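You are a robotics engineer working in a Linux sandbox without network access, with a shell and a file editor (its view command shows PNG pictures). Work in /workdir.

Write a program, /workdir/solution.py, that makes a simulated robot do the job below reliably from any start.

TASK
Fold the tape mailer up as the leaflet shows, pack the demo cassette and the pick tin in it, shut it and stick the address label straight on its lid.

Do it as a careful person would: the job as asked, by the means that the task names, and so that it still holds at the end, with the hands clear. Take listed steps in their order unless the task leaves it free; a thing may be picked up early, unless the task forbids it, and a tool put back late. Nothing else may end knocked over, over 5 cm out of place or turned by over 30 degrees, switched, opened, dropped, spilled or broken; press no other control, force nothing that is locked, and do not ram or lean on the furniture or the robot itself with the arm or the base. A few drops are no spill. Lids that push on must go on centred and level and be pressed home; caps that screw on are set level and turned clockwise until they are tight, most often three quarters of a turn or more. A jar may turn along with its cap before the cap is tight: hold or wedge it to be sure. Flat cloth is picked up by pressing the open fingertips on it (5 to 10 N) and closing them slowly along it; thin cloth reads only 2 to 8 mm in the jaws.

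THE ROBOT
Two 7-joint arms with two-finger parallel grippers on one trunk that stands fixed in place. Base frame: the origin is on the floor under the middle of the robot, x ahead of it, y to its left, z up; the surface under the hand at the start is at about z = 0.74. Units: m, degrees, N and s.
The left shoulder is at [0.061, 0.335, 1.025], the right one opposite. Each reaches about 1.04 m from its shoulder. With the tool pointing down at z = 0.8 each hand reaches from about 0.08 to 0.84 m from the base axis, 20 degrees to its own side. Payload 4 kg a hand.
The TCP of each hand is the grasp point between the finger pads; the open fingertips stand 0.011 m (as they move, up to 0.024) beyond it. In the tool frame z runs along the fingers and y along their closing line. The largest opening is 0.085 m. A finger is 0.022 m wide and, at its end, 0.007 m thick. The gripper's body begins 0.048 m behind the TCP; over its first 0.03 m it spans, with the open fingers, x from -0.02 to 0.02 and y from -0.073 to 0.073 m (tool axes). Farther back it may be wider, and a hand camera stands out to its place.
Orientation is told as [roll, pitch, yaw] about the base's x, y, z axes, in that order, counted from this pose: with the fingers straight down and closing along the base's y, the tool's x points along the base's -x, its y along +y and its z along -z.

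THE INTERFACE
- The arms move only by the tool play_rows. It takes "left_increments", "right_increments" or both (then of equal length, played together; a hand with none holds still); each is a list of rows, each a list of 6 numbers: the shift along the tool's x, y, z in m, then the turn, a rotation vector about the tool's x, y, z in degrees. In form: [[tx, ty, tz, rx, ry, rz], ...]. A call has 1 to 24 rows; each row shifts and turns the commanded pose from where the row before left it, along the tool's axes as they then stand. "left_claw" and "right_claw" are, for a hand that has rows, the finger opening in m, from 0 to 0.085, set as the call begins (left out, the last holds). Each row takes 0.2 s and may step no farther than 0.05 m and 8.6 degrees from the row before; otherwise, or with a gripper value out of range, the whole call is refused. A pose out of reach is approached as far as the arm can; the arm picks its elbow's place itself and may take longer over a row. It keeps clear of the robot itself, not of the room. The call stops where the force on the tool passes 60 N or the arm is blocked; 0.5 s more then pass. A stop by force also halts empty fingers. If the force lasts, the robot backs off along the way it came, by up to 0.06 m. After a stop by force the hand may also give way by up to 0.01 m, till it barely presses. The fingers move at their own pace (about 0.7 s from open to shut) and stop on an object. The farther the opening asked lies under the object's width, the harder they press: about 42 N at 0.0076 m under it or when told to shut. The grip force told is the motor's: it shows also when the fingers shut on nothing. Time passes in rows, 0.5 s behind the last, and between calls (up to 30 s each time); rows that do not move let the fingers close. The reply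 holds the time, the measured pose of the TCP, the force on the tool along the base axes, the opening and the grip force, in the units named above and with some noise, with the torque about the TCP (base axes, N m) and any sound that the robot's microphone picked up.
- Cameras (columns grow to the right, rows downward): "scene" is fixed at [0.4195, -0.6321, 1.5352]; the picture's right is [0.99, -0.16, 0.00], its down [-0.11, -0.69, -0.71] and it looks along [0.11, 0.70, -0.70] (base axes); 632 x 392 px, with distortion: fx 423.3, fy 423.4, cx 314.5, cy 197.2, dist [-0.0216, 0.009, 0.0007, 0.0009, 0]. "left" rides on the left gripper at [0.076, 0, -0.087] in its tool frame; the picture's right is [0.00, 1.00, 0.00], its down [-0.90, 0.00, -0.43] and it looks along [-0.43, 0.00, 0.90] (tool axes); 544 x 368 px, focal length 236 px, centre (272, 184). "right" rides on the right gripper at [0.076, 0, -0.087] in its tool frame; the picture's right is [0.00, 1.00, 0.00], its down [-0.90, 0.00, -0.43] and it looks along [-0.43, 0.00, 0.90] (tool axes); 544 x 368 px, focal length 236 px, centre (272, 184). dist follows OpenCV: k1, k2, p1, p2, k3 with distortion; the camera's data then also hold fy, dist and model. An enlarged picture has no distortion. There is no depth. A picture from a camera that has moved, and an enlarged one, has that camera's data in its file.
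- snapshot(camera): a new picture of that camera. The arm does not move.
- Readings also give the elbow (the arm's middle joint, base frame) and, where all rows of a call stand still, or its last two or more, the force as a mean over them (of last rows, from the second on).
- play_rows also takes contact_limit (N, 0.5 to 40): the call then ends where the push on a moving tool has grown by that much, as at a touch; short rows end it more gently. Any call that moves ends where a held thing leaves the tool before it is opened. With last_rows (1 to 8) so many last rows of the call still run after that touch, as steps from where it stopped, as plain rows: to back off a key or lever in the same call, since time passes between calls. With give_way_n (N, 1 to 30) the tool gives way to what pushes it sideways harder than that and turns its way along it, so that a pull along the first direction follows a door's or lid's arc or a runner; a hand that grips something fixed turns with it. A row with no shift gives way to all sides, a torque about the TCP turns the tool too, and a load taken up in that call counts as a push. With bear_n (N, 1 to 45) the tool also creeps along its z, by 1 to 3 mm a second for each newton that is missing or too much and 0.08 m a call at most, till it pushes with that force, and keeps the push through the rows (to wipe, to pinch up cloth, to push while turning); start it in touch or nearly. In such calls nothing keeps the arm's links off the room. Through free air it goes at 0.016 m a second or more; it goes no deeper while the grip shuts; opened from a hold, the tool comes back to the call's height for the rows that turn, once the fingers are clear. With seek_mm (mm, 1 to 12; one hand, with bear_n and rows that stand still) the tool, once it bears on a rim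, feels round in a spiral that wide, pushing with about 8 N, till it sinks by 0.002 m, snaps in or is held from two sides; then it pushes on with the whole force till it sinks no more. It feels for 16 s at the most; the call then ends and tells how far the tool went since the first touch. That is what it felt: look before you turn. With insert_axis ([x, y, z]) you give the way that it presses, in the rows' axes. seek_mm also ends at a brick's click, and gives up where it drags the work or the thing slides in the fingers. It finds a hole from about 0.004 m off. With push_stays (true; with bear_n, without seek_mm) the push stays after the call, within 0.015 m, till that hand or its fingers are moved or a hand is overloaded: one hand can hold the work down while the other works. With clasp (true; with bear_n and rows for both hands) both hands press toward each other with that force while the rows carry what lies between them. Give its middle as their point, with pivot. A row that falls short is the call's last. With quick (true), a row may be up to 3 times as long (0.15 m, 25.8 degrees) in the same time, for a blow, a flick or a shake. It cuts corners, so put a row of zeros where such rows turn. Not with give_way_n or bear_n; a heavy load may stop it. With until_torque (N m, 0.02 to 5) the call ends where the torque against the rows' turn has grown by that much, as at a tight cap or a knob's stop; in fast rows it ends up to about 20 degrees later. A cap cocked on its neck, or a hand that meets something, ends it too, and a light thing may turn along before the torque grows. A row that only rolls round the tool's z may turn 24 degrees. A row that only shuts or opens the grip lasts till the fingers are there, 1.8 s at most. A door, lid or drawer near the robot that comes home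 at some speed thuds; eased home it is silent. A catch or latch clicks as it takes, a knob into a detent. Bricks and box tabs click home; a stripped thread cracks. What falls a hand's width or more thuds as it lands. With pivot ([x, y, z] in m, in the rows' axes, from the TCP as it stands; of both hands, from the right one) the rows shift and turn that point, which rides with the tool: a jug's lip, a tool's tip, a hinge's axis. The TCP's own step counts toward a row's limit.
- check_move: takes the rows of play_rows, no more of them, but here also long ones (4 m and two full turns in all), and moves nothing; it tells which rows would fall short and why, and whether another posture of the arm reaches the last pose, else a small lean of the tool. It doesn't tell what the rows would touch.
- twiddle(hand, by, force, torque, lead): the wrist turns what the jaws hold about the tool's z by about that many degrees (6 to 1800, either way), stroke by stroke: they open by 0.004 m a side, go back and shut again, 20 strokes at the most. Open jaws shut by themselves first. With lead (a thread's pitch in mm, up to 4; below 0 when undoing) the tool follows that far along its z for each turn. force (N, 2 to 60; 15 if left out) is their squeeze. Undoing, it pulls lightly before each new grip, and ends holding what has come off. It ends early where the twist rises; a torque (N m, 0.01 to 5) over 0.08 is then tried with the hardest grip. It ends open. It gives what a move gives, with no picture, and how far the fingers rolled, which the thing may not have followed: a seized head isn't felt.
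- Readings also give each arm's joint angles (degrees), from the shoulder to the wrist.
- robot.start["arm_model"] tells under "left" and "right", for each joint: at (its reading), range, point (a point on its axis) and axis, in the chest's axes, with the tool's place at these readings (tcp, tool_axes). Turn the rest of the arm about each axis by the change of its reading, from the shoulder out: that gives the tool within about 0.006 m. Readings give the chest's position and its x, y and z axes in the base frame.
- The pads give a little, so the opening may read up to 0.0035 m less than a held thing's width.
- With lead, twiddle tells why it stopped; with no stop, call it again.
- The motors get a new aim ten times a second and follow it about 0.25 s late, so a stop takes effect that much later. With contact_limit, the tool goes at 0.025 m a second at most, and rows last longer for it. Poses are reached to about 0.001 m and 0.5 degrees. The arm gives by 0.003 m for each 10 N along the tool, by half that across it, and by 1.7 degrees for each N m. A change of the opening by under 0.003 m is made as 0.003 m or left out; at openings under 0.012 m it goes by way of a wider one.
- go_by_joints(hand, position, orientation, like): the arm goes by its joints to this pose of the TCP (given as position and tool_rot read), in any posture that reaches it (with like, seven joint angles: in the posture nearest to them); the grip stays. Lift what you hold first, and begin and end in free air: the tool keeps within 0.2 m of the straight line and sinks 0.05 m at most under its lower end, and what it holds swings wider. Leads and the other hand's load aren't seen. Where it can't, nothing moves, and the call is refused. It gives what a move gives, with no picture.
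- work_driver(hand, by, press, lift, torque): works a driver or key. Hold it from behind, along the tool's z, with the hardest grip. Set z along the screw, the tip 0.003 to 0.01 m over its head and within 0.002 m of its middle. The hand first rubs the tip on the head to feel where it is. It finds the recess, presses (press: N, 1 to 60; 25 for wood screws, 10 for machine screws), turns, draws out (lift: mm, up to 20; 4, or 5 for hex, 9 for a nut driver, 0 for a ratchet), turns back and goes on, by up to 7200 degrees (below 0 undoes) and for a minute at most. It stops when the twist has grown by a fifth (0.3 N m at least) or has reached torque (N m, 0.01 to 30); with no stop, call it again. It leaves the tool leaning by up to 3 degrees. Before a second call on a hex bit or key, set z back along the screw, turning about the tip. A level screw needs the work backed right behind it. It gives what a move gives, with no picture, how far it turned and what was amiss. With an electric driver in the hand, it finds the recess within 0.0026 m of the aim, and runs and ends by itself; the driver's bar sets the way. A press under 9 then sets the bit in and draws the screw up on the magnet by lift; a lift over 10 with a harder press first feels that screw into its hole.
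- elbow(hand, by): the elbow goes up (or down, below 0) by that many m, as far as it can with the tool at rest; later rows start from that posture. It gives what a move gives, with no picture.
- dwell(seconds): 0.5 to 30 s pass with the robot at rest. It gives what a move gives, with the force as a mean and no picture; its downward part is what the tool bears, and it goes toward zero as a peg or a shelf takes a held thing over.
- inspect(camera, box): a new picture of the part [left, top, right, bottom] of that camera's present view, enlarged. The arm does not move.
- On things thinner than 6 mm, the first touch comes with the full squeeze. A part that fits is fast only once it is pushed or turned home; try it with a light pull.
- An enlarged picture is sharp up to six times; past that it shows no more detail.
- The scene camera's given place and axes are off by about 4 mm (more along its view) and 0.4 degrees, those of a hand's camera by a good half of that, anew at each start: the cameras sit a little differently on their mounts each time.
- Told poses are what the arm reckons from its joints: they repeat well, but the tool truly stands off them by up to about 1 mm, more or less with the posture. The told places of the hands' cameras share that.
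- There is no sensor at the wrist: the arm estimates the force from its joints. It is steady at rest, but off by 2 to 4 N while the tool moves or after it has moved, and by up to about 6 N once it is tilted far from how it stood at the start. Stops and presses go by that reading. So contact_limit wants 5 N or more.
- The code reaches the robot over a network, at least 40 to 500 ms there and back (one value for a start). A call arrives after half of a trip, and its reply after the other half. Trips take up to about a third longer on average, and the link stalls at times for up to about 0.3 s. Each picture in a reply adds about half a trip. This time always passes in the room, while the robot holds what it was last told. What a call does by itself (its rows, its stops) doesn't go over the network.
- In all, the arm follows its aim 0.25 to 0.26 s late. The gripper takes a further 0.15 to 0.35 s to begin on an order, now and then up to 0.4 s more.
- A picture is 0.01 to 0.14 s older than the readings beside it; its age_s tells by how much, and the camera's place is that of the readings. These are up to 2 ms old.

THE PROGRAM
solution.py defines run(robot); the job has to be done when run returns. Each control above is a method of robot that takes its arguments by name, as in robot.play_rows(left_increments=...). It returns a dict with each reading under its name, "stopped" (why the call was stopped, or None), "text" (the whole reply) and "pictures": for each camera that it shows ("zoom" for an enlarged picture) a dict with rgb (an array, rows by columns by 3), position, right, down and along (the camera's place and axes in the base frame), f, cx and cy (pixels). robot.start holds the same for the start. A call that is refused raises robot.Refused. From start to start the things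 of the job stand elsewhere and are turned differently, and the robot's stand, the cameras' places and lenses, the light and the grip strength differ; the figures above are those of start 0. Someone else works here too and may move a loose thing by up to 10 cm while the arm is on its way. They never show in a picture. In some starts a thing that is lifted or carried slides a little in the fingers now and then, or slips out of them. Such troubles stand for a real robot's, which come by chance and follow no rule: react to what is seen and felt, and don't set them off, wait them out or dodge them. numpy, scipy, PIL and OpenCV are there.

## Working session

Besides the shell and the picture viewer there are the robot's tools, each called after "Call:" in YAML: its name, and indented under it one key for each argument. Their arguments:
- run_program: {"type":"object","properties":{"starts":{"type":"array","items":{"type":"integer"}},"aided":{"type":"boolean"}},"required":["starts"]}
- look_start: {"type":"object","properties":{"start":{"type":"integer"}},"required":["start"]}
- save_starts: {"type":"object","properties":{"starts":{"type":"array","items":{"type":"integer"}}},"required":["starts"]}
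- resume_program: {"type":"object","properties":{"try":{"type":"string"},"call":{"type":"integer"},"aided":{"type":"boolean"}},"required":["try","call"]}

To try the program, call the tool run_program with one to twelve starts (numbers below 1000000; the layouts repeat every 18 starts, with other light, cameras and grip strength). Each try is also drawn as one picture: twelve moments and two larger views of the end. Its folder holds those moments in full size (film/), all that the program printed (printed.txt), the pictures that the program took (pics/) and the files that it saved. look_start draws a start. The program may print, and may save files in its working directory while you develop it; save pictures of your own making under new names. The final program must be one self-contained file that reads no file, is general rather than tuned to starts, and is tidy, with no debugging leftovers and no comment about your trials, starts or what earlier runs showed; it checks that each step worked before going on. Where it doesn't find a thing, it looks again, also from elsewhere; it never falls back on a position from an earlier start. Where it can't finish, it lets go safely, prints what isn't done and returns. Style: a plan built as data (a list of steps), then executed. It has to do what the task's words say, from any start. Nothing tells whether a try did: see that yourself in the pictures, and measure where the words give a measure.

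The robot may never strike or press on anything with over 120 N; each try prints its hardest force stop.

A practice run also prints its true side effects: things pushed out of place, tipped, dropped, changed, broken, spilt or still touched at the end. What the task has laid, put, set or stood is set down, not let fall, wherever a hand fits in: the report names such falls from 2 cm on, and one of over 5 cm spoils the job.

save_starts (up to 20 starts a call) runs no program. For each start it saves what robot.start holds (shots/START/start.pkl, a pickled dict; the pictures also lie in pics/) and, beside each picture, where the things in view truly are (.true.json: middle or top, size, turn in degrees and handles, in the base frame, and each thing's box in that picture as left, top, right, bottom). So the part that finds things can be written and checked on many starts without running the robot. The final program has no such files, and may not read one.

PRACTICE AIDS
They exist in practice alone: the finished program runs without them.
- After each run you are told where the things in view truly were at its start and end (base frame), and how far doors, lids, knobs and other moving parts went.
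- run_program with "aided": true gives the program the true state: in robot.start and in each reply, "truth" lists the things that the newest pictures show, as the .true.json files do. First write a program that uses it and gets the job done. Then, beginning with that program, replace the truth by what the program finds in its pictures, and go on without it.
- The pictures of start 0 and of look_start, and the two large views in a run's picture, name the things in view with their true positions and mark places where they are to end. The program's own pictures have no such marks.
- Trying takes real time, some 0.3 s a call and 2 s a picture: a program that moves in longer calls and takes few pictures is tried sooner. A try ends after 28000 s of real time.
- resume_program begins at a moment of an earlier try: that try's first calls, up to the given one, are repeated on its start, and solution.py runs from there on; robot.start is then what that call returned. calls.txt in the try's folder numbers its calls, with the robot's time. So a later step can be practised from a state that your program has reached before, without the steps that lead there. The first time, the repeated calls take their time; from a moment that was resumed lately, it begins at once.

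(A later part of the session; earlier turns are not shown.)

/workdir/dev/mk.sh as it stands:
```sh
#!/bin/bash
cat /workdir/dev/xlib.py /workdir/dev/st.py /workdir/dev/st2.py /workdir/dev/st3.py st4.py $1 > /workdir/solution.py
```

```bash
cd /workdir/src; ls -la; cat mk.sh; ./mk.sh final; wc /workdir/solution.py
```

```text
total 400
drwxr-xr-x 2 agent agent  4096 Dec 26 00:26 .
drwxr-xr-x 8 agent agent  4096 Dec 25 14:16 ..
-rw-r--r-- 1 agent agent   216 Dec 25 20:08 REF
-rw-r--r-- 1 agent agent 87974 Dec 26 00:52 all.py
-rw-r--r-- 1 agent agent   962 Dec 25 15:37 data.py
-rw-r--r-- 1 agent agent  8462 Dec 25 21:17 dbg.py
-rw-r--r-- 1 agent agent   445 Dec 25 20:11 dryshow.py
-rw-r--r-- 1 agent agent   994 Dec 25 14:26 e_survey.py
-rw-r--r-- 1 agent agent   272 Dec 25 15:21 ed.py
-rwxr-xr-x 1 agent agent   508 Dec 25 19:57 mk.sh
-rw-r--r-- 1 agent agent 10399 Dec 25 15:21 p1_base.py
-rw-r--r-- 1 agent agent 14602 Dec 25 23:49 p2_vision.py
-rw-r--r-- 1 agent agent 10887 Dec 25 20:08 p3_arms.py
-rw-r--r-- 1 agent agent  8168 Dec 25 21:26 p4_room.py
-rw-r--r-- 1 agent agent 20511 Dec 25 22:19 p5_motions.py
-rw-r--r-- 1 agent agent 23407 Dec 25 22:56 p6_job.py
-rw-r--r-- 1 agent agent  7999 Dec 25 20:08 sim.py
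-rw-r--r-- 1 agent agent  1583 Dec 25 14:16 t1.py
-rw-r--r-- 1 agent agent   923 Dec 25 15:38 t10.py
-rw-r--r-- 1 agent agent   830 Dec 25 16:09 t11.py
-rw-r--r-- 1 agent agent   984 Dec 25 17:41 t12.py
-rw-r--r-- 1 agent agent   655 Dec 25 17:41 t13.py
-rw-r--r-- 1 agent agent  1105 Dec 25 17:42 t14.py
-rw-r--r-- 1 agent agent   730 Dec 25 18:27 t15.py
-rw-r--r-- 1 agent agent  1807 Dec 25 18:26 t16.py
-rw-r--r-- 1 agent agent   944 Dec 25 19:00 t17.py
-rw-r--r-- 1 agent agent   532 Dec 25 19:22 t18.py
-rw-r--r-- 1 agent agent  1275 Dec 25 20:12 t19.py
-rw-r--r-- 1 agent agent  1669 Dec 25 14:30 t2.py
-rw-r--r-- 1 agent agent  1244 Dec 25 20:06 t20.py
-rw-r--r-- 1 agent agent   666 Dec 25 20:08 t21.py
-rw-r--r-- 1 agent agent  1770 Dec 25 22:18 t22.py
-rw-r--r-- 1 agent agent  1053 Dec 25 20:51 t23.py
-rw-r--r-- 1 agent agent   691 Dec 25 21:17 t24.py
-rw-r--r-- 1 agent agent   824 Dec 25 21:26 t25.py
-rw-r--r-- 1 agent agent   952 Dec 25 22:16 t26.py
-rw-r--r-- 1 agent agent  1302 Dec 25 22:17 t27.py
-rw-r--r-- 1 agent agent  1426 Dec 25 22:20 t28.py
-rw-r--r-- 1 agent agent  1023 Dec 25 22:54 t29.py
-rw-r--r-- 1 agent agent   434 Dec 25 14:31 t3.py
-rw-r--r-- 1 agent agent   802 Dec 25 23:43 t30.py
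-rw-r--r-- 1 agent agent  5974 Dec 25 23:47 t31.py
-rw-r--r-- 1 agent agent  3644 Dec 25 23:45 t32.py
-rw-r--r-- 1 agent agent   834 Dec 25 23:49 t33.py
-rw-r--r-- 1 agent agent   751 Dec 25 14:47 t4.py
-rw-r--r-- 1 agent agent  1065 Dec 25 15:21 t5.py
-rw-r--r-- 1 agent agent  1196 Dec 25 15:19 t6.py
-rw-r--r-- 1 agent agent   675 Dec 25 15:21 t7.py
-rw-r--r-- 1 agent agent   357 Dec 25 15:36 t8.py
-rw-r--r-- 1 agent agent   745 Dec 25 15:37 t9.py
-rw-r--r-- 1 agent agent   751 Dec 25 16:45 x0.py
-rw-r--r-- 1 agent agent  1625 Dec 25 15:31 x1.py
-rw-r--r-- 1 agent agent   543 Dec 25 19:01 x2.py
-rw-r--r-- 1 agent agent   911 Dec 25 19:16 x3.py
-rw-r--r-- 1 agent agent   960 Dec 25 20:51 x4.py
-rw-r--r-- 1 agent agent   908 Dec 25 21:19 x5.py
-rw-r--r-- 1 agent agent   804 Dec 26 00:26 x6.py
#!/bin/bash
# mk.sh [final | "PYTHON SETTINGS"]
cd /workdir/src
cat p1_base.py p2_vision.py p3_arms.py p4_room.py p5_motions.py p6_job.py > all.py
if [ "$1" = final ]; then cp all.py ../solution.py; else (cat all.py; echo; echo "RESUME=None; UPTO=99; EXTRA=None"; echo "$1"; cat dbg.py) > ../solution.py; fi
python3 -m pyflakes all.py 2>/dev/null
python3 -c "exec(open('/workdir/solution.py').read().replace('open(\'log.txt\'','open(\'/tmp/log.txt\'').replace('open(\'joints.txt','open(\'/tmp/joints.txt'))"
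 1829 10571 87974 /workdir/solution.py
```

```bash
cd /workdir/src; cat p1_base.py p2_vision.py
```

```text
"""Fold the tape mailer, pack it, shut it and stick the label on.

Lengths are in mm and angles in degrees. The mailer's frame lies on the table under the middle of
its base, with y toward the lid. Every motion is written in that frame (or in the frame of the thing
that is picked up), rehearsed to find a spot on the table where it is in reach and clear of
everything, played, and then checked with the hands' cameras. The plan is the list PLAN at the end.
"""
import contextlib
import itertools
import re
from collections import namedtuple
from functools import lru_cache, partial

import cv2
import numpy as np
from scipy import ndimage, optimize, sparse, spatial
from scipy.spatial.transform import Rotation

X, Y, Z = np.eye(3)
SIDE = {'left': 1, 'right': -1}
OTHER = {'left': 'right', 'right': 'left'}
SHOULDER = {hand: np.array([61.0, 335.0 * s, 1025.0]) for hand, s in SIDE.items()}
WRIST = 309.0                    # from the TCP back to the middle of the wrist
REACH = (265.0, 730.0)           # from the shoulder to the middle of the wrist
TWIST = 150.0                    # of the camera, from the line shoulder to hand
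TABLE_HEIGHT = 740.0             # nominal; measured at the start


class Failed(Exception):
    """A step did not do what it should."""


# ------------------------------------------------------------------------------------- geometry

def cos(angle):
    return np.cos(np.radians(angle))


def sin(angle):
    return np.sin(np.radians(angle))


def wrap(angle):
    return (angle + 180) % 360 - 180


def unit(vector):
    return np.asarray(vector, float) / np.linalg.norm(vector)


def turn(axis, angle):
    return Rotation.from_rotvec(unit(axis) * np.radians(angle)).as_matrix()


def heading(vector):
    return np.degrees(np.arctan2(vector[..., 1], vector[..., 0]))


def level(angle):
    return np.array([cos(angle), sin(angle), 0.0])


def lean(x=0, y=0):
    """The way up an arm that leans by these angles toward x and toward y."""
    return unit([np.tan(np.radians(x)), np.tan(np.radians(y)), 1])


def tilted(toward, angle):
    return unit(toward) * sin(angle) + Z * cos(angle)


def rectangle(length, width):
    return np.array([(1, 1), (-1, 1), (-1, -1), (1, -1)]) * (length / 2, width / 2)


def along_outline(corners, spacing):
    """Points along a closed polygon, and the direction of the side that each lies on."""
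    points, directions = [], []
    for a, b in zip(corners, np.roll(corners, -1, axis=0)):
        n = max(1, int(np.linalg.norm(b - a) / spacing))
        points += [a + (b - a) * (k + 0.5) / n for k in range(n)]
        directions += [unit(b - a)] * n
    return np.array(points), np.array(directions)


class Pose(namedtuple('Pose', 'at axes')):
    """The TCP's place and the tool's axes (columns)."""

    def shifted(self, by):
        return Pose(self.at + by, self.axes)

    def backed(self, distance, rise=0):
        return self.shifted(Z * rise - self.axes[:, 2] * distance)


class Frame:
    """A level frame in the base frame."""

    def __init__(self, x, y, z, yaw):
        self.origin, self.yaw = np.array([x, y, z], float), float(yaw)
        self.axes = np.column_stack([level(yaw), level(yaw + 90), Z])

    def points(self, local):
        return np.asarray(local) @ self.axes.T + self.origin

    def pose(self, local):
        return Pose(self.points(local.at), self.axes @ local.axes)

    def local(self, pose):
        return Pose((pose.at - self.origin) @ self.axes, self.axes.T @ pose.axes)


BASE = Frame(0, 0, 0, 0)


# ----------------------------------------------------------------------------------------- hand

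TIP_CORNERS = np.array([(8, 6.5, 0), (11, 6.5, -4), (11, 13, -6.5)])


def tip_length(gap):
    """How far the fingertips stand beyond the TCP at this opening."""
    return np.interp(gap, [0, 20, 40, 60, 75, 85], [24, 23.5, 21.8, 18.5, 14.5, 11])


def tip_at(point, up, camera, gap=0, finger=None):
    """The pose that has the middle of the fingertips (or the pad on the side `finger`) at point."""
    z = -unit(up)
    x = unit(camera - z * np.dot(camera, z))
    y = np.cross(z, x)
    at = np.asarray(point, float) - z * tip_length(gap)
    if finger is not None:
        at -= y * np.sign(y @ finger) * gap / 2
    return Pose(at, np.column_stack([x, y, z]))


def tip_on(point, normal, up, camera):
    """The pose that sets the shut fingertips on a surface."""
    x, y, _ = tip_at(point, up, camera).axes.T
    return tip_at(point + normal * (11 * abs(normal @ x) + 6.5 * abs(normal @ y)), up, camera)


def tip_against(point, normal, up, camera, gap=0, finger=None):
    """The pose that puts the shut fingertips, or one finger, against card whose middle is at point."""
    axes = tip_at(point, up, camera).axes
    x, y, z = -normal @ axes
    across = abs(y) if finger is None else max(np.sign(axes[:, 1] @ finger) * y, 0)
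    return tip_at(point + normal * (max(TIP_CORNERS @ [abs(x), across, z]) + CARD / 2), up, camera, gap, finger)


def block(xs, ys, zs):
    return np.array(list(itertools.product(xs, ys, zs)), float)


@lru_cache(None)
def hand_pieces(gap):
    """The hand and wrist as convex pieces, in the tool's axes."""
    tip, pad, knuckle = tip_length(gap), gap / 2, (61 + gap / 7, -64 + gap / 8.5)
    pieces = [block((-20, 20), (-41, 41), (-103, -48)), block((62, 97), (-21, 21), (-116, -84)),
              block((-52, -30), (-20, 20), (-121, -84)), block((30, 77), (-46, 46), (-166, -140)),
              np.array([level(a) * r + Z * z for a in range(0, 360, 45) for r, z in ((38, -95), (46, -140), (46, -340))])]
    for s in (1, -1):
        pieces.append(np.vstack([block((-11, 11), (s * pad, s * (pad + 6.5)), [tip]),
                                 block((-11, 11), (s * pad, s * (pad + 13)), (tip - 7, tip - 40))]))
        pieces.append(np.vstack([block((-13, 13), (s * pad, s * (pad + 13)), [tip - 40]),
                                 block((-20, 20), (s * 10, s * knuckle[0]), (knuckle[1], knuckle[1] - 10))]))
    return pieces


def thinned(points, cell):
    """The first point in each cell."""
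    return points[np.unique(np.round(points / cell) @ (1, 1e3, 1e6), return_index=True)[1]]


@lru_cache(None)
def hand_cloud(gap):
    lines = [np.linspace(a, b, int(np.linalg.norm(b - a) / 6) + 2)
             for piece in hand_pieces(gap) for a, b in itertools.combinations(piece, 2)]
    return thinned(np.vstack(hand_pieces(gap) + lines), 16)


@lru_cache(None)
def hand_tree(gap):
    return spatial.cKDTree(hand_cloud(gap))


def reach_margin(hand, wrists, cameras):
    """How far (mm) the arm is from its limits, for wrist middles and camera directions in the base frame."""
    arm = wrists - SHOULDER[hand]
    length = np.linalg.norm(arm, axis=-1)
    twist = np.abs(wrap(heading(cameras) - heading(arm)))
    return np.minimum(np.minimum(length - REACH[0], REACH[1] - length), 3 * (TWIST - twist))


def ease(hand, pose):
    """The same for a pose in the base frame, with room to lift."""
    return reach_margin(hand, pose.backed(WRIST, 20).at, pose.axes[:, 0])


# --------------------------------------------------------------------------------------- mailer

CARD = 2.5
Panel = namedtuple('Panel', 'parent hinge outward outline')


def mirrored(half):
    return np.array(half + [(-x, y) for x, y in reversed(half)], float)


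def mailer_panels():
    """The blank as it lies flat; a parent comes before the panels that hang on it."""
    panels = {
        'base': Panel(None, None, None, rectangle(167, 98)),
        'front': Panel('base', -49, -Y, mirrored([(80.5, -104.3), (80.5, -49)])),
        'back': Panel('base', 49, Y, mirrored([(80.5, 49), (80.5, 104)])),
        'lid': Panel('back', 104, Y, mirrored([(72.2, 104), (72.2, 198.6)])),
        'tuck': Panel('lid', 198.6, Y, mirrored([(67.5, 198.6), (67.5, 228), (66, 236), (62, 242), (56, 246), (48, 247.6)]))}
    ear = np.array([(80, 52), (121, 52), (125, 56.5), (125, 86), (100, 101), (80, 102)])
    one_side = {
        'front ear': ('front', 80, ear * (1, -1)),
        'back ear': ('back', 80, ear),
        'outer wall': ('base', 83.5, [(83.5, 49), (89, 50.5), (138.6, 50.5), (138.6, -50.5), (89, -50.5), (83.5, -49)]),
        'wall top': ('outer wall', 138.6, [(138.6, 46.5), (145.2, 46.5), (145.2, -46.5), (138.6, -46.5)]),
        'inner wall': ('wall top', 145.2, [(145.2, 46.5), (198, 43.5), (198, -43.5), (145.2, -46.5)]),
        'wing': ('lid', 72.2, [(72.2, 106.5), (86, 111), (92, 115), (118, 147), (118, 176), (72.2, 192)])}
    for hand, s in SIDE.items():
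        for name, (parent, hinge, outline) in one_side.items():
            parent = f'{hand} {parent}' if parent in one_side else parent
            panels[f'{hand} {name}'] = Panel(parent, s * hinge, s * X, np.array(outline) * (s, 1))
    return panels


PANELS = mailer_panels()      # 'left' and 'right' are the robot's, with the lid toward it
HINGES = list(PANELS)[1:]
RIMS = [along_outline(panel.outline, 5) for panel in PANELS.values()]
RIM_PANEL = np.concatenate([[k] * len(points) for k, (points, _) in enumerate(RIMS)])
RIM_POINTS, RIM_WAYS = (np.pad(np.vstack(part), ((0, 0), (0, 1))) for part in zip(*RIMS))


def panel_poses(frame, folds):
    """For each panel, the axes and origin that take its flat outline to where it is at these folds."""
    poses = {'base': (frame.axes, frame.points(Z * CARD / 2))}
    for name in HINGES:
        parent, hinge, out, _ = PANELS[name]
        c, s = cos(folds[name]), sin(folds[name])
        fold = np.eye(3) + np.outer(out * (c - 1) + Z * s, out) + np.outer(Z * (c - 1) - out * s, Z)
        pivot = np.abs(out) * hinge
        axes, origin = poses[parent]
        poses[name] = (axes @ fold, origin + axes @ (pivot - fold @ pivot))
    return [np.array(part) for part in zip(*poses.values())]


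def mailer_rims(frame, folds):
    """Points along the middle of every panel's edge, the edge's direction there and the panel's normal."""
    axes, origins = (part[RIM_PANEL] for part in panel_poses(frame, folds))
    return np.einsum('nij,nj->ni', axes, RIM_POINTS) + origins, np.einsum('nij,nj->ni', axes, RIM_WAYS), axes[:, :, 2]


def mailer_pieces(frame, folds):
    """The corners of each panel, with its thickness."""
    return [np.vstack([panel.outline @ axes[:, :2].T + origin + axes[:, 2] * s * CARD / 2 for s in (1, -1)])
            for panel, axes, origin in zip(PANELS.values(), *panel_poses(frame, folds))]


# --------------------------------------------------------------------------------------- vision

def sample(image, pixels):
    """The image's values at pixels (column, row); 0 outside it."""
    flat = pixels.reshape(-1, 2)
    values = ndimage.map_coordinates(image, [flat[:, 1], flat[:, 0]], order=1, mode='constant', output=np.float32)
    return values.reshape(pixels.shape[:-1])


def table_tint(views):
    """The table's colour (logs of red and green over blue): the bluest large part of its middle."""
    xs, ys = np.arange(450, 720, 5), np.arange(-300, 300, 5)
    colours = np.stack([from_above(views, [view.colours[k] * view.seen for view in views], xs, ys, TABLE_HEIGHT)
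                        for k in range(3)], axis=-1).reshape(-1, 3)
    logs = np.log(colours[colours.min(axis=1) > 70])
    tints = logs[:, :2] - logs[:, 2:]
    low, high = np.percentile(tints[:, 0], [10, 35])
    return np.median(tints[(tints[:, 0] >= low) & (tints[:, 0] <= high)], axis=0)


class View:
    """One picture of a hand's camera. mount is that camera's shift and turn on its seat."""

    def __init__(self, hand, picture, mount, hidden_by):
        self.hand, self.mount = hand, mount
        self.centre = np.array(picture['position']) * 1000
        self.axes = np.array([picture['right'], picture['down'], picture['along']])
        self.focal, self.middle = picture['f'], np.array([picture['cx'], picture['cy']]) - 0.5
        self.size = picture['rgb'].shape[:2]
        self.colours = np.moveaxis(cv2.GaussianBlur(picture['rgb'].astype(np.float32), (0, 0), 0.6) + 2, 2, 0)
        robot = ndimage.binary_dilation(self.silhouette(hidden_by), iterations=4)
        self.seen = (~robot & (self.colours.max(axis=0) > 32)).astype(np.float32)

    def balance(self, tint):
        """Tell the colours against the table's."""
        red, green, blue = self.colours / np.exp([*tint, 0]).astype(np.float32)[:, None, None]
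        self.warm = np.log(red / blue) / 0.6           # 0 on the table, 1 on card and wood
        self.orange = np.log(red / green) / 0.27       # 1 on card and wood, 2 on the tin
        greyish = (np.abs(self.warm) < 0.2) & (self.seen > 0)
        usual = min(np.percentile(blue[greyish], 60), 205) if greyish.any() else 160
        self.pale = blue / usual                       # 1 on the table, over 1.2 on white paper
        self.excess = (red - blue) / usual             # 0 on the table, whatever its shade
        self.card = np.clip((self.warm - 0.55) / 0.2, -1, 1) * self.seen
        return self

    def in_camera(self, points, mount=None):
        mount = self.mount if mount is None else mount
        local = (points - self.centre) @ self.axes.T - mount[:3]
        return local + np.cross(local, np.radians(mount[3:]))

    def project(self, points, mount=None):
        local = self.in_camera(points, mount)
        return self.middle + self.focal * local[..., :2] / np.maximum(local[..., 2:], 5)

    def silhouette(self, pieces, scale=1):
        mask = np.zeros([int(n * scale) for n in self.size], np.uint8)
        for piece in pieces:
            piece = piece[self.in_camera(piece)[:, 2] > 15]
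            if len(piece) > 2:
                pixels = ((self.project(piece) + 0.5) * scale - 0.5) * 8
                cv2.fillConvexPoly(mask, cv2.convexHull(np.round(pixels).astype(np.int32)), 1, shift=3)
        return mask


def looks_like_card(view):
    return view.card


def looks_like_table(view):
    grey = (np.abs(view.warm) < 0.2) & (np.abs(view.orange) < 0.45) & (view.pale > 0.6) & (view.pale < 1.28)
    return ndimage.binary_opening(grey & (view.seen > 0), iterations=2).astype(np.float32)


def looks_orange(view):
    """More orange than card or wood, but not plain red. Where red is washed out: warmer than the wood round about."""
    washed = np.clip((view.colours[0] - 235) / 20, 0, 1)
    wood = view.warm[(washed > 0.5) & (view.warm > 0.25)]
    about = cv2.GaussianBlur(np.maximum(view.warm, np.median(wood) if wood.size else 1), (0, 0),
                             30 * view.focal / (view.centre[2] - TABLE_HEIGHT))
    orange, warmer = np.clip([(view.orange - 1.3) / 0.2, (view.warm - about - 0.08) / 0.1], -1, 1)
    return np.clip((view.warm - 0.65 * view.orange) / 0.08, -1, orange + washed * (warmer - orange)) * view.seen


def looks_pale(view):
    return np.clip((view.pale - 1.12) / 0.08, -1, 1) * view.seen


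def from_above(views, images, xs, ys, z):
    """Each view's image laid on the level grid xs by ys at height z."""
    grid = np.stack(np.meshgrid(xs, ys, [z], indexing='ij'), axis=-1)[:, :, 0]
    return np.array([sample(image, view.project(grid)) for view, image in zip(views, images)])


def mean_from_above(views, looks, xs, ys, z):
    """How each cell of a level grid looks, over the views that see it, and how many do."""
    seen = from_above(views, [view.seen for view in views], xs, ys, z).sum(axis=0)
    return from_above(views, [looks(view) for view in views], xs, ys, z).sum(axis=0) / np.maximum(seen, 1), seen


def find_flat(views, looks, outlines, heights, area, cell, yaws):
    """The best place for a flat shape that looks so while its surroundings do not: (frame, contrast)."""
    radius = int(max(np.linalg.norm(outline, axis=1).max() for outline in outlines) / cell) + 5
    xs, ys = (np.arange(low - radius * cell, high + (radius + 1) * cell, cell) for low, high in area)
    templates = []
    for yaw in yaws:
        inside = np.zeros((2 * radius + 1,) * 2, np.uint8)
        for outline in outlines:
            corners = outline @ Frame(0, 0, 0, yaw).axes[:2, :2].T / cell + radius
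            cv2.fillConvexPoly(inside, np.round(corners[:, ::-1] * 8).astype(np.int32), 1, shift=3)
        ring = ndimage.binary_dilation(inside, iterations=4) & (inside == 0)
        templates.append((inside / inside.sum() - ring / ring.sum()).astype(np.float32) / 2)
    best = (None, -np.inf)
    for z in heights:
        evidence, seen = mean_from_above(views, looks, xs, ys, z)
        evidence[seen < 0.9] = -1
        for yaw, template in zip(yaws, templates):
            _, contrast, _, (j, i) = cv2.minMaxLoc(cv2.matchTemplate(evidence, template, cv2.TM_CCORR))
            if contrast > best[1]:
                best = (Frame(xs[i + radius], ys[j + radius], z, yaw), contrast)
    return best


def fit_top(views, looks, size, frame, slack=3.0):
    """Settle a rectangle of this size on the edges of what looks so: (frame, contrast)."""
    images = [cv2.GaussianBlur(looks(view), (0, 0), 0.8) for view in views]
    points, ways = along_outline(rectangle(*size), 2.5)
    out = ways[:, ::-1] * (1, -1)
    bands = np.pad([points + out * d for d in (-3.5, -1.5, 1.5, 3.5)], ((0, 0), (0, 0), (0, 1)))

    def contrast(values):
        world = Frame(*values).points(bands)
        steps = [sample(image, view.project(world)) for view, image in zip(views, images)]
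        seen = sum(sample(view.seen, view.project(world)).mean() for view in views)
        return sum(step[:2].mean() - step[2:].mean() for step in steps) / (2 * max(seen, 0.7))

    start = np.array([*frame.origin, frame.yaw])
    found = optimize.minimize(lambda v: 0.01 * ((v[2] - start[2]) / slack) ** 2 - contrast(v), start, method='Nelder-Mead',
                              options={'initial_simplex': start + np.vstack([np.zeros(4), 3 * np.eye(4)]), 'xatol': 0.1})
    return Frame(*found.x), contrast(found.x)


def plain_top(view, size, frame):
    """Where a top of any one colour lies that is expected at about this frame; None if none is there."""
    rim = np.pad(along_outline(rectangle(*np.subtract(size, 4)), 4)[0], ((0, 0), (0, 1)))
    unlike = np.linalg.norm([channel - np.median(sample(channel, view.project(frame.points(rim * 0.9))))
                             for channel in np.log(view.colours)], axis=0)
    alike = (np.clip((0.24 - unlike) / 0.1, -1, 1) * view.seen).astype(np.float32)
    top, contrast = fit_top([view], lambda _: alike, size, frame, 0.3)
    return top if contrast > 0.3 and sample(alike, view.project(top.points(rim))).mean() > 0.4 else None


def outlined(view, size, frame):
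    """The share of a rectangle's outline along which the picture shows an edge, in light or shade."""
    points, ways = along_outline(rectangle(*size), 3)
    inner, outer = (view.project(frame.points(np.pad(points + ways[:, ::-1] * (d, -d), ((0, 0), (0, 1))))) for d in (-2, 3))
    return np.mean(np.linalg.norm([sample(logs, inner) - sample(logs, outer) for logs in np.log(view.colours)], axis=0) > 0.12)


Thing = namedtuple('Thing', 'name looks size height contrast')
TIN = Thing('pick tin', looks_orange, (58, 40), 18, 0.35)
CASSETTE = Thing('cassette', looks_pale, (97, 17), 70, 0.28)       # it is known by the white part of its spine
LABEL = Thing('address label', looks_pale, (80, 56), 76, 0.38)     # on its feeder
BOARD = 11


def find_thing(views, thing, table, near, span):
    """The frame of a thing's top, on the table or on the wooden board: (frame, contrast)."""
    area = np.column_stack([np.subtract(near[:2], span), np.add(near[:2], span)])
    heights = table + thing.height + np.array([0] if thing is LABEL else [0, BOARD])
    top = find_flat(views, thing.looks, [rectangle(*thing.size)], heights, area, 3, range(0, 180, 6))[0]
    if thing is not LABEL:
        ring = np.pad(along_outline(rectangle(*np.add(thing.size, 22)), 4)[0], ((0, 0), (0, 1)), constant_values=-thing.height)
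        wooden = sum(sample(view.seen * (view.warm > 0.5), view.project(top.points(ring))).sum() for view in views)
        bare = sum(sample(looks_like_table(view), view.project(top.points(ring))).sum() for view in views)
        top.origin[2] = heights[int(wooden > bare)]
    return fit_top(views, thing.looks, thing.size, top, 3 if thing is LABEL else 0.3)


def unpack(values):
    return Frame(*values[:4]), dict(zip(HINGES, values[4:]))


def pack(frame, folds):
    return np.array([*frame.origin, frame.yaw, *(folds[name] for name in HINGES)], float)


def cover_card(views, values, options):
    """Try each option (a place in values, changes to it) and keep what covers most card and least else."""
    images = [cv2.resize(view.card, None, fx=0.5, fy=0.5, interpolation=cv2.INTER_AREA) for view in views]

    def cover(trial):
        pieces = mailer_pieces(*unpack(trial))
        return sum(image[view.silhouette(pieces, 0.5) > 0].sum() for view, image in zip(views, images))

    for place, changes in options:
        trials = values + np.outer([0, *changes], np.arange(len(values)) == place)
        values = max(trials, key=lambda trial: cover(trial) - 0.3 * abs(trial - values)[place] - 20 * (trial != values)[place])
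    return values


def match_edges(view, values, window):
    """Pair the model's outline with the card's edges: (rim points, their faces, normals, edge pixels, tried)."""
    frame, folds = unpack(values)
    points, ways, normals = mailer_rims(frame, folds)
    pixels = view.project(points)
    across = (view.project(points + ways) - pixels)[:, ::-1] * (1, -1)
    across /= np.linalg.norm(across, axis=1, keepdims=True) + 1e-9
    mask = view.silhouette(mailer_pieces(frame, folds), 4)

    def covered(at):
        return sample(mask, (at + 0.5) * 4 - 0.5) > 0.5

    across *= np.where(covered(pixels + 3.5 * across), -1, 1)[:, None]
    faces = np.sign(np.sum((view.project(points + normals) - pixels) * across, axis=1)) * CARD / 2
    pixels = view.project(points + normals * faces[:, None])
    outer = ~covered(pixels + 0.5 * across) & ~covered(pixels + 4 * across) & covered(pixels - 3.5 * across)
    outer &= (sample(view.seen, pixels + 3 * across) > 0.9) & (sample(view.seen, pixels - 3 * across) > 0.9)
    chosen = np.flatnonzero(outer)
    offsets = np.arange(-window - 3, window + 3.1, 0.5)
    lines = pixels[chosen, None] + offsets[:, None] * across[chosen, None]
    warm, excess, seen = (sample(image, lines) for image in (view.warm, view.excess, view.seen))
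    inside, outside = warm[:, :-12], warm[:, 12:]
    edge = (inside > 0.7) & (outside < 0.4) & (warm[:, 6:-6] >= 0.5) & (warm[:, 7:-5] < 0.5)
    edge &= (seen[:, :-12] > 0.9) & (seen[:, 12:] > 0.9)
    nearest = np.argmin(np.where(edge, np.abs(offsets[6:-6]), np.inf), axis=1)
    rows = np.flatnonzero(edge.any(axis=1))
    span = nearest[rows, None] + np.arange(13)
    ramp = excess[rows[:, None], span]
    ramp = np.clip((ramp - ramp[:, -1:]) / np.maximum(ramp[:, :1] - ramp[:, -1:], 0.02), 0, 1)
    found = offsets[span[:, 0]] + 0.5 * (ramp.sum(axis=1) - 0.5)
    chosen, tried = chosen[rows], len(chosen)
    return chosen, faces[chosen], across[chosen], pixels[chosen] + found[:, None] * across[chosen], tried


Fit = namedtuple('Fit', 'values agreeing')


def fit_mailer(views, values, spread, mounts=None):
    """Fit the model to the card's edges. Each value is held near its start by its spread; with
    mounts, the cameras' seats are fitted too. Gives the values and the share of edges that agree."""
    n, hands = len(values), list(mounts or ())
    start = np.concatenate([values] + [np.zeros(6) for _ in hands] + [np.zeros(len(views))])
    spread = np.concatenate([spread] + [[2.5] * 3 + [0.3] * 3 for _ in hands] + [np.full(len(views), 0.15)])
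    now = start.copy()

    def misfit(trial, matches):
        points, _, normals = mailer_rims(*unpack(trial[:n]))
        parts = []
        for view, swell, (chosen, faces, across, edges, _) in zip(views, trial[-len(views):], matches):
            mount = trial[n + 6 * hands.index(view.hand):][:6] if hands else None
            pixels = view.project(points[chosen] + normals[chosen] * faces[:, None], mount)
            parts.append(np.sum((pixels - edges) * across, axis=1) + swell)
        return np.concatenate(parts)

    for window in (12, 8, 5, 3, 3):
        matches = [match_edges(view, now[:n], window) for view in views]
        errors = misfit(now, matches)
        slopes = np.column_stack([misfit(now + step, matches) - errors for step in np.eye(len(now)) * 0.05]) / 0.05
        change = np.zeros(len(now))
        for _ in range(6):
            weights = 0.3 / (1 + ((errors + slopes @ change) / (window / 4)) ** 2) ** 2
            normal = slopes.T @ (slopes * weights[:, None]) + np.diag(spread ** -2.0)
            change = -np.linalg.solve(normal, slopes.T @ (weights * errors) + (now - start) / spread ** 2)
        now += change
        for k, hand in enumerate(hands):
            mounts[hand][:] = now[n + 6 * k:][:6]
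    agreeing = int(np.sum(np.abs(misfit(now, matches)) < 1.2))
    return Fit(now[:n], agreeing / max(sum(match[-1] for match in matches), 1))
```

```bash
cd /workdir/src; cat p3_arms.py p4_room.py
```

```text
# ----------------------------------------------------------------------------------------- arms

def swing(a, b):
    return Rotation.from_matrix(a.axes.T @ b.axes).as_rotvec()


def between(a, b, count):
    shares = np.arange(1, count + 1)[:, None] / count
    turns = Rotation.from_rotvec(shares * swing(a, b)).as_matrix()
    return [Pose(at, a.axes @ part) for at, part in zip(a.at + shares * (b.at - a.at), turns)]


def within_reach(hand, pose):
    """The pose, shifted level toward the shoulder or away from it if the arm cannot reach it."""
    arm = pose.backed(WRIST).at - SHOULDER[hand]
    outward = np.hypot(*arm[:2])
    limits = np.sqrt(np.maximum(np.square(REACH) - arm[2] ** 2, 0))
    return pose.shifted(arm * (1, 1, 0) * (np.clip(outward, *limits) / outward - 1))


class Hands:
    """Both hands, moved along poses that are given in `frame`."""

    def __init__(self, frame, aim):
        self.frame, self.aim = frame, dict(aim)
        self.gap = dict.fromkeys(SIDE, 0)
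        self.pressing, self.gripping, self.clicked = {}, set(), False

    def rows(self, paths, step, degrees):
        """The paths cut into rows; the hands reach their poses together, and a shorter path waits at its end."""
        rows = {hand: [self.aim[hand]] for hand in paths}
        for k in range(max(map(len, paths.values()))):
            legs = {hand: (rows[hand][-1], path[min(k, len(path) - 1)]) for hand, path in paths.items()}
            needed = max(max(np.linalg.norm(b.at - a.at) / step, np.degrees(np.linalg.norm(swing(a, b))) / degrees)
                         for a, b in legs.values())
            for hand, leg in legs.items():
                rows[hand] += between(*leg, max(1, int(np.ceil(needed - 1e-6))))
        return {hand: poses[1:] for hand, poses in rows.items()}

    def move(self, paths, gaps=None, step=30):
        gaps = gaps or {}
        self.gap.update(gaps)
        self.gripping -= set(gaps)
        for hand in paths:
            self.pressing.pop(hand, None)
        self.follow({hand: [self.frame.pose(pose) for pose in path] for hand, path in paths.items()}, gaps, step)

    def go(self, hand, *path, gap=None, step=30):
        self.move({hand: path}, None if gap is None else {hand: gap}, step)

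    def here(self, hand):
        return self.frame.local(self.aim[hand])

    def jaws(self, hand, gap):
        self.go(hand, self.here(hand), gap=gap)

    def pinch(self, hand, thinnest, thickest):
        self.jaws(hand, 0)
        self.gripping.add(hand)
        self.expect_width(hand, thinnest, thickest)

    def press(self, hand, pose, depth, creep=0.0, step=8):
        """Aim under a surface and stay there. A pressing tip creeps away from the shoulder, so aim short."""
        relaxed, target = self.aim[hand], self.frame.pose(pose)
        inward = unit((SHOULDER[hand] - target.at) * (1, 1, 0))
        pressed = target.shifted((inward * creep - Z) * depth)
        self.follow({hand: [pressed]}, {}, step)
        self.pressing[hand] = (relaxed, pressed)

    def hold(self, hand, pose, force):
        """Press with about this force, so that no push is left along the surface."""
        free = self.force(hand)
        self.press(hand, pose, force / 1.4, creep=0.4)
        relaxed, pressed = self.pressing[hand]
        excess = self.force(hand) - free - Z * force
        inward = unit((SHOULDER[hand] - pressed.at) * (1, 1, 0))
        pressed = pressed.shifted(np.clip(0.6 * excess - 0.24 * excess[2] * inward, -7, 7))
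        self.follow({hand: [pressed]}, {}, 8)
        self.pressing[hand] = (relaxed, pressed)

    def bear(self, hand, pose, depth):
        """Aim under a pose, and tell how far the hand sinks below it."""
        self.go(hand, *[pose.shifted(Z * -depth)] * 2, step=10)
        return depth - self.give(hand)[2]

    def relax(self, hand):
        if hand in self.pressing:
            self.follow({hand: [self.pressing.pop(hand)[0]]}, {}, 12)

    def let_go(self, hand, back=60):
        """Take the load off, open if the jaws hold something, and back away along the fingers."""
        self.relax(hand)
        if hand in self.gripping or self.gap[hand]:
            self.jaws(hand, min(85, round(self.width(hand)) + 22))
        self.go(hand, self.here(hand).backed(back), self.here(hand).backed(back, 30), step=40)


class Arms(Hands):
    """The real hands."""

    def __init__(self, robot):
        self.robot, self.reading = robot, robot.start
        super().__init__(BASE, {hand: self.measured(hand) for hand in SIDE})

    def measured(self, hand):
        axes = Rotation.from_euler('xyz', self.reading[f'{hand}_tool_rot'], degrees=True).as_matrix() * (-1, 1, -1)
        return Pose(np.array(self.reading[f'{hand}_position']) * 1000, axes)

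    def width(self, hand):
        return self.reading[f'{hand}_finger_gap'] * 1000

    def force(self, hand):
        return np.array(self.reading[f'{hand}_force'])

    def give(self, hand):
        """How far the hand is held off its aim."""
        return (self.measured(hand).at - self.aim[hand].at) @ self.frame.axes

    def is_loaded(self, hand):
        return np.linalg.norm(self.give(hand)) > 2.1

    def expect_width(self, hand, thinnest, thickest):
        if not thinnest <= self.width(hand) <= thickest:
            raise Failed(f'the {hand} jaws read {self.width(hand):.1f} mm')

    def take_stock(self, hands=SIDE):
        self.aim.update({hand: self.measured(hand) for hand in hands})

    def note(self, reply):
        self.reading = reply
        self.clicked |= 'click' in reply['text']
        return reply

    def wait(self, seconds):
        self.note(self.robot.dwell(seconds=seconds))

    def raise_elbow(self, hand):
        """An elbow that hangs inward is in the other arm's way."""
        ahead, elbow = self.aim[hand].backed(WRIST).at - SHOULDER[hand], np.array(self.reading[f'{hand}_elbow']) * 1000
        if (elbow - SHOULDER[hand]) @ unit(np.cross(ahead, Z)) * SIDE[hand] > 30:
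            self.note(self.robot.elbow(hand=hand, by=0.15))

    def turn_shoulder_forward(self, hand):
        """An arm can stand the same way with its first joint turned half round, where it soon meets its stop."""
        if abs(self.reading[f'{hand}_joint angles'][0]) > 100:
            self.follow({hand: [self.aim[hand].shifted(Z * (TABLE_HEIGHT + 320 - self.aim[hand].at[2]))]}, {}, 45)
            first, second, third, *rest = self.reading[f'{hand}_joint angles']
            with contextlib.suppress(self.robot.Refused):
                self.note(self.robot.go_by_joints(hand=hand, position=list(self.reading[f'{hand}_position']),
                                                  orientation=list(self.reading[f'{hand}_tool_rot']),
                                                  like=[wrap(first + 180), -second, wrap(third + 180), *rest]))
                self.take_stock()

    def follow(self, paths, gaps, step):
        rows = self.rows({hand: [within_reach(hand, pose) for pose in path] for hand, path in paths.items()}, step, 8.4)
        for first in range(0, len(next(iter(rows.values()))), 24):
            order = {f'{hand}_claw': gap / 1000 for hand, gap in gaps.items()}
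            for hand, poses in rows.items():
                poses = [self.aim[hand]] + poses[first:first + 24]
                order[f'{hand}_increments'] = [[*((b.at - a.at) @ a.axes / 1000).tolist(), *np.degrees(swing(a, b)).tolist()]
                                               for a, b in zip(poses, poses[1:])]
                self.aim[hand] = poses[-1]
            reply = self.note(self.robot.play_rows(**order))
            stopped = reply['stopped'] or ''.join(re.findall('out of reach.*', reply['text'])[:1])
            if stopped:
                played = first + self.recover(stopped)
                rest = {hand: poses[played:] for hand, poses in rows.items() if poses[played:]}
                return self.follow(rest, gaps, min(1.3 * step, 48)) if rest else None

    def recover(self, stopped):
        """Take up the hold again after a harmless stop, and tell how many rows are behind."""
        self.take_stock()
        short = re.search(r'short by ([\d.]+) m and ([\d.]+) degrees', stopped)
        if 'held thing' not in stopped and not (short and float(short[1]) < 0.02 and float(short[2]) < 8):
            raise Failed(stopped)
        for hand, (_, pressed) in self.pressing.items():
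            if np.linalg.norm(self.force(hand)) > 12:
                self.aim[hand] = pressed
            self.follow({hand: [pressed]}, {}, 8)
        return int(re.search(r'row (\d+)', stopped)[1]) - (not short)


class Rehearsal(Hands):
    """Hands that only note where some motions take them, in the mailer's frame."""

    def __init__(self, motions, folds, aim):
        super().__init__(BASE, aim)
        self.moments, self.poses = [], []
        for motion in filter(callable, motions):
            motion(self, folds)
        self.card = underside(mailer_rims(BASE, folds)[0], 12)
        self.swept = underside(np.vstack([hand_cloud(gap) @ pose.axes.T + pose.at for pose, gap in self.poses]))

    def width(self, hand):
        return self.gap[hand]

    def give(self, hand):
        return np.zeros(3)

    force = give

    def is_loaded(self, hand):
        return True

    def expect_width(self, hand, thinnest, thickest):
        self.gap[hand] = round((thinnest + thickest) / 2)

    def wait(self, seconds):
        pass

    raise_elbow = wait

    def press(self, hand, pose, *_, **__):
        super().press(hand, pose, 0)

    hold = press

    def bear(self, hand, pose, depth):
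        return super().bear(hand, pose, 0)

    def follow(self, paths, gaps, step):
        rows = self.rows(paths, 35, 20)
        for poses in zip(*rows.values()):
            for hand, pose in zip(rows, poses):
                self.aim[hand] = pose
                self.poses.append((pose, self.gap[hand]))
            self.moments.append({hand: (self.aim[hand], self.gap[hand]) for hand in SIDE})

    def wrists(self, hand):
        """The wrist's places and the camera's directions."""
        poses = [moment[hand][0] for moment in self.moments]
        return np.array([pose.backed(WRIST).at for pose in poses]), np.array([pose.axes[:, 0] for pose in poses])

    def abreast(self, mailer):
        """How far the left wrist stays to the left of the right one."""
        return ((self.wrists('left')[0] - self.wrists('right')[0]) @ mailer.axes[1]).min()

    def apart(self):
        """The least distance between the hands, as far as it is small."""
        least = 60
        for (left, left_gap), (right, right_gap) in (moment.values() for moment in self.moments):
            cloud = (hand_cloud(right_gap) @ right.axes.T + right.at - left.at) @ left.axes
            least = min(least, hand_tree(left_gap).query(cloud, distance_upper_bound=least)[0].min())
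        return least


# ----------------------------------------------------------------------------------------- room

def dread(margin, scale):
    """A cost that is 1 at no margin and fades as the margin grows."""
    return np.exp(np.minimum(-margin / scale, 0)) + np.maximum(-margin / scale, 0)


def underside(cloud, cell=10):
    """The lowest points of a cloud, which are all that can meet things that stand on the table."""
    cloud = cloud[cloud[:, 2] < Room.ZS[-1]]
    return thinned(cloud[np.argsort(cloud[:, 2])], (cell, cell, np.inf))


class Room:
    """Where the table ends, and how far it is from anywhere to what stands on it."""

    CELL = 6
    XS, YS, ZS = np.arange(0, 1200, CELL), np.arange(-810, 810, CELL), np.arange(0, 330, CELL)

    def __init__(self, views, mailer, boxes):
        """boxes: (frame of the top, size) of the tall things that were made out."""
        self.table = mailer.origin[2]
        table, seen = mean_from_above(views, looks_like_table, self.XS, self.YS, self.table)
        wooden = mean_from_above(views, looks_like_card, self.XS, self.YS, self.table)[0] > 0
        blank = self.covered([mailer.points(np.pad(panel.outline, ((0, 0), (0, 1)))) for panel in PANELS.values()])
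        blank = ndimage.binary_dilation(blank, iterations=2)
        known = (seen > 0.9) & ~blank
        ahead = np.abs(self.YS) < 300
        share = (table * known)[:, ahead].sum(axis=1) / np.maximum(known[:, ahead].sum(axis=1), 1)
        rise = np.convolve(share, [1] * 6 + [-1] * 6, 'same')
        self.edge = self.XS[np.argmax(np.where((self.XS > 180) & (self.XS < mailer.origin[0]), rise, -9))] - self.CELL / 2
        taken = ndimage.binary_opening(known & (table < 0.3) & (self.XS > self.edge + 12)[:, None], iterations=1)
        taken |= ndimage.binary_dilation(taken, np.ones((5, 5))) & blank
        tall = ndimage.binary_fill_holes(np.pad(taken & ~wooden, ((0, 1), (0, 0)), constant_values=True))[:-1]
        heights = np.maximum(2 * self.CELL * ndimage.distance_transform_edt(tall), 24 * taken)
        for top, size in boxes:
            outline = top.points(np.pad(rectangle(*size), ((0, 0), (0, 1))))
            heights = np.maximum(heights, self.covered([outline]) * (top.origin[2] - self.table + 3))
        free = heights[:, :, None] <= self.ZS
        outside, inside = ndimage.distance_transform_edt(free), ndimage.distance_transform_edt(~free)
        self.distance = np.where(free, outside - 0.5, 0.5 - inside).astype(np.float32) * self.CELL

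    def covered(self, outlines):
        mask = np.zeros((len(self.XS), len(self.YS)), np.uint8)
        for outline in outlines:
            cells = (outline[:, 1::-1] - (self.YS[0], self.XS[0])) / self.CELL
            cv2.fillConvexPoly(mask, np.round(cells * 8).astype(np.int32), 1, shift=3)
        return mask

    def clearance(self, cloud, yaw, xs, ys):
        """How near a cloud comes to anything, with its frame turned by yaw and set at each of xs by ys."""
        x, y, z = (cloud @ Frame(0, 0, 0, yaw).axes.T).T
        i, j, k = (np.clip(np.round((values - grid[0]) / self.CELL), 0, len(grid) - 1).astype(int) for values, grid in
                   ((np.add.outer(xs, x), self.XS), (np.add.outer(ys, y), self.YS), (z, self.ZS)))
        return self.distance[i[:, None], j[None], k].min(axis=2)

    def reach(self, hand, wrists, cameras, yaw, xs, ys):
        axes = Frame(0, 0, 0, yaw).axes
        origins = np.stack(np.meshgrid(xs, ys, [self.table], indexing='ij'), axis=-1)
        return reach_margin(hand, wrists @ axes.T + origins, cameras @ axes.T).min(axis=2)

    def costs(self, rehearsal, yaws, xs, ys):
        """How awkward a rehearsed motion is with the mailer at each of yaws by xs by ys."""
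        hands = rehearsal.swept
        footing = np.vstack([hands[hands[:, 2] < 5], block((-85, 85), (-50, 50), [0])])
        wrists = {hand: rehearsal.wrists(hand) for hand in SIDE}
        costs = []
        for yaw in yaws:
            around = self.clearance(rehearsal.card, yaw, xs, ys)
            cost = dread(self.clearance(hands, yaw, xs, ys) - 6, 8) + dread(around - 4, 6) + 0.3 * dread(around, 50)
            cost += dread((footing @ level(-yaw)).min() + np.array(xs)[:, None] - self.edge - 6, 7)
            costs.append(cost + sum(dread(self.reach(hand, *wrists[hand], yaw, xs, ys), 14) for hand in SIDE))
        return np.array(costs)

    def ways_out(self, points):
        """Headings that lead away from the smallest thing that these points touch, if they touch any."""
        things = ndimage.label(self.distance[:, :, 0] < 8)[0]
        cells = np.round((points[:, :2] - (self.XS[0], self.YS[0])) / self.CELL).astype(int)
        touched = things[tuple(cells.T)]
        if not touched.any():
            return []
        thing = min(set(touched) - {0}, key=lambda number: np.sum(things == number))
        away = heading(cells[touched == thing].mean(axis=0) - np.argwhere(things == thing).mean(axis=0))
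        return away + np.array([0, -15, 15, -30, 30, -45, 45])

    def route(self, start, goal, card, grip):
        """Frames along which the mailer can slide from start to goal, held at the point grip."""
        ends = np.array([[start.yaw, *start.origin[:2]], [start.yaw + wrap(goal.yaw - start.yaw), *goal.origin[:2]]])
        first = ends[0].copy()

        def clearance(place):
            return self.clearance(card, place[0], place[1:2], place[2:]).item()

        ways_out = self.ways_out(start.points(card[card[:, 2] < 12]))          # a thing may rest on the card's edge
        ends[0] = max((first + np.roll(level(way), 1) * 30 for way in ways_out), key=clearance, default=first)
        path = np.linspace(*ends, 25)
        path = np.vstack([first, path if min(map(clearance, path)) > 14 else self.way_round(ends, card, grip)])
        travel = np.cumsum(np.linalg.norm(np.diff(path, axis=0, prepend=path[:1]) * (3, 1, 1), axis=1))
        marks = np.linspace(0, travel[-1], int(travel[-1] / 18) + 2)
        return [Frame(x, y, self.table, yaw) for yaw, x, y in zip(*(np.interp(marks, travel, part) for part in path.T))]

    def way_round(self, ends, card, grip):
        grids = ends[0, 0] + np.arange(-270, 271, 6), np.arange(330, 790, 10), np.arange(-280, 340, 10)
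        yaws, xs, ys = grids
        costs = []
        for yaw in yaws[:60]:
            nearest = (card @ Frame(0, 0, 0, yaw).axes[0]).min() + xs[:, None]
            reach = np.max([self.reach(hand, [grip + Z * 333], level(-yaw), yaw, xs, ys) for hand in SIDE], axis=0)
            costs.append(1 + 40 * dread(self.clearance(card, yaw, xs, ys) - 4, 6) + np.maximum(self.edge - nearest, 0) / 60
                         + 20 * (dread(xs[:, None] - self.edge - 30, 12) + dread(nearest - 170, 12) + dread(reach, 10)))
        costs = np.array(costs)[np.arange(len(yaws)) % 60]
        nodes = np.arange(costs.size).reshape(costs.shape)
        links = []
        for step in list(itertools.product((-1, 0, 1), repeat=3))[14:]:
            a, b = (tuple(slice(max(0, -s * d), n - max(0, s * d)) for d, n in zip(step, costs.shape)) for s in (1, -1))
            links.append([((costs[a] + costs[b]) * np.linalg.norm(np.multiply(step, (15, 10, 10)))), nodes[a], nodes[b]])
        weights, a, b = (np.concatenate([part.ravel() for part in parts]) for parts in zip(*links))

        def node(place):
            return nodes[tuple(np.abs(grid - value).argmin() for grid, value in zip(grids, place))]

        lengths, before = sparse.csgraph.dijkstra(sparse.csr_matrix((weights, (a, b)), (costs.size,) * 2), directed=False,
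                                                  indices=node(ends[0]), return_predecessors=True)
        goal = min((ends[1] + (turns, 0, 0) for turns in (-360, 0, 360) if yaws[0] <= ends[1, 0] + turns <= yaws[-1]),
                   key=lambda place: lengths[node(place)])
        chain = [node(goal)]
        while before[chain[-1]] >= 0:
            chain.append(before[chain[-1]])
        path = np.column_stack([grid[index] for grid, index in zip(grids, np.unravel_index(chain[::-1], costs.shape))])
        return np.vstack([ends[0], ndimage.gaussian_filter1d(path, 1.2, axis=0, mode='nearest')[1:-1], goal])
```

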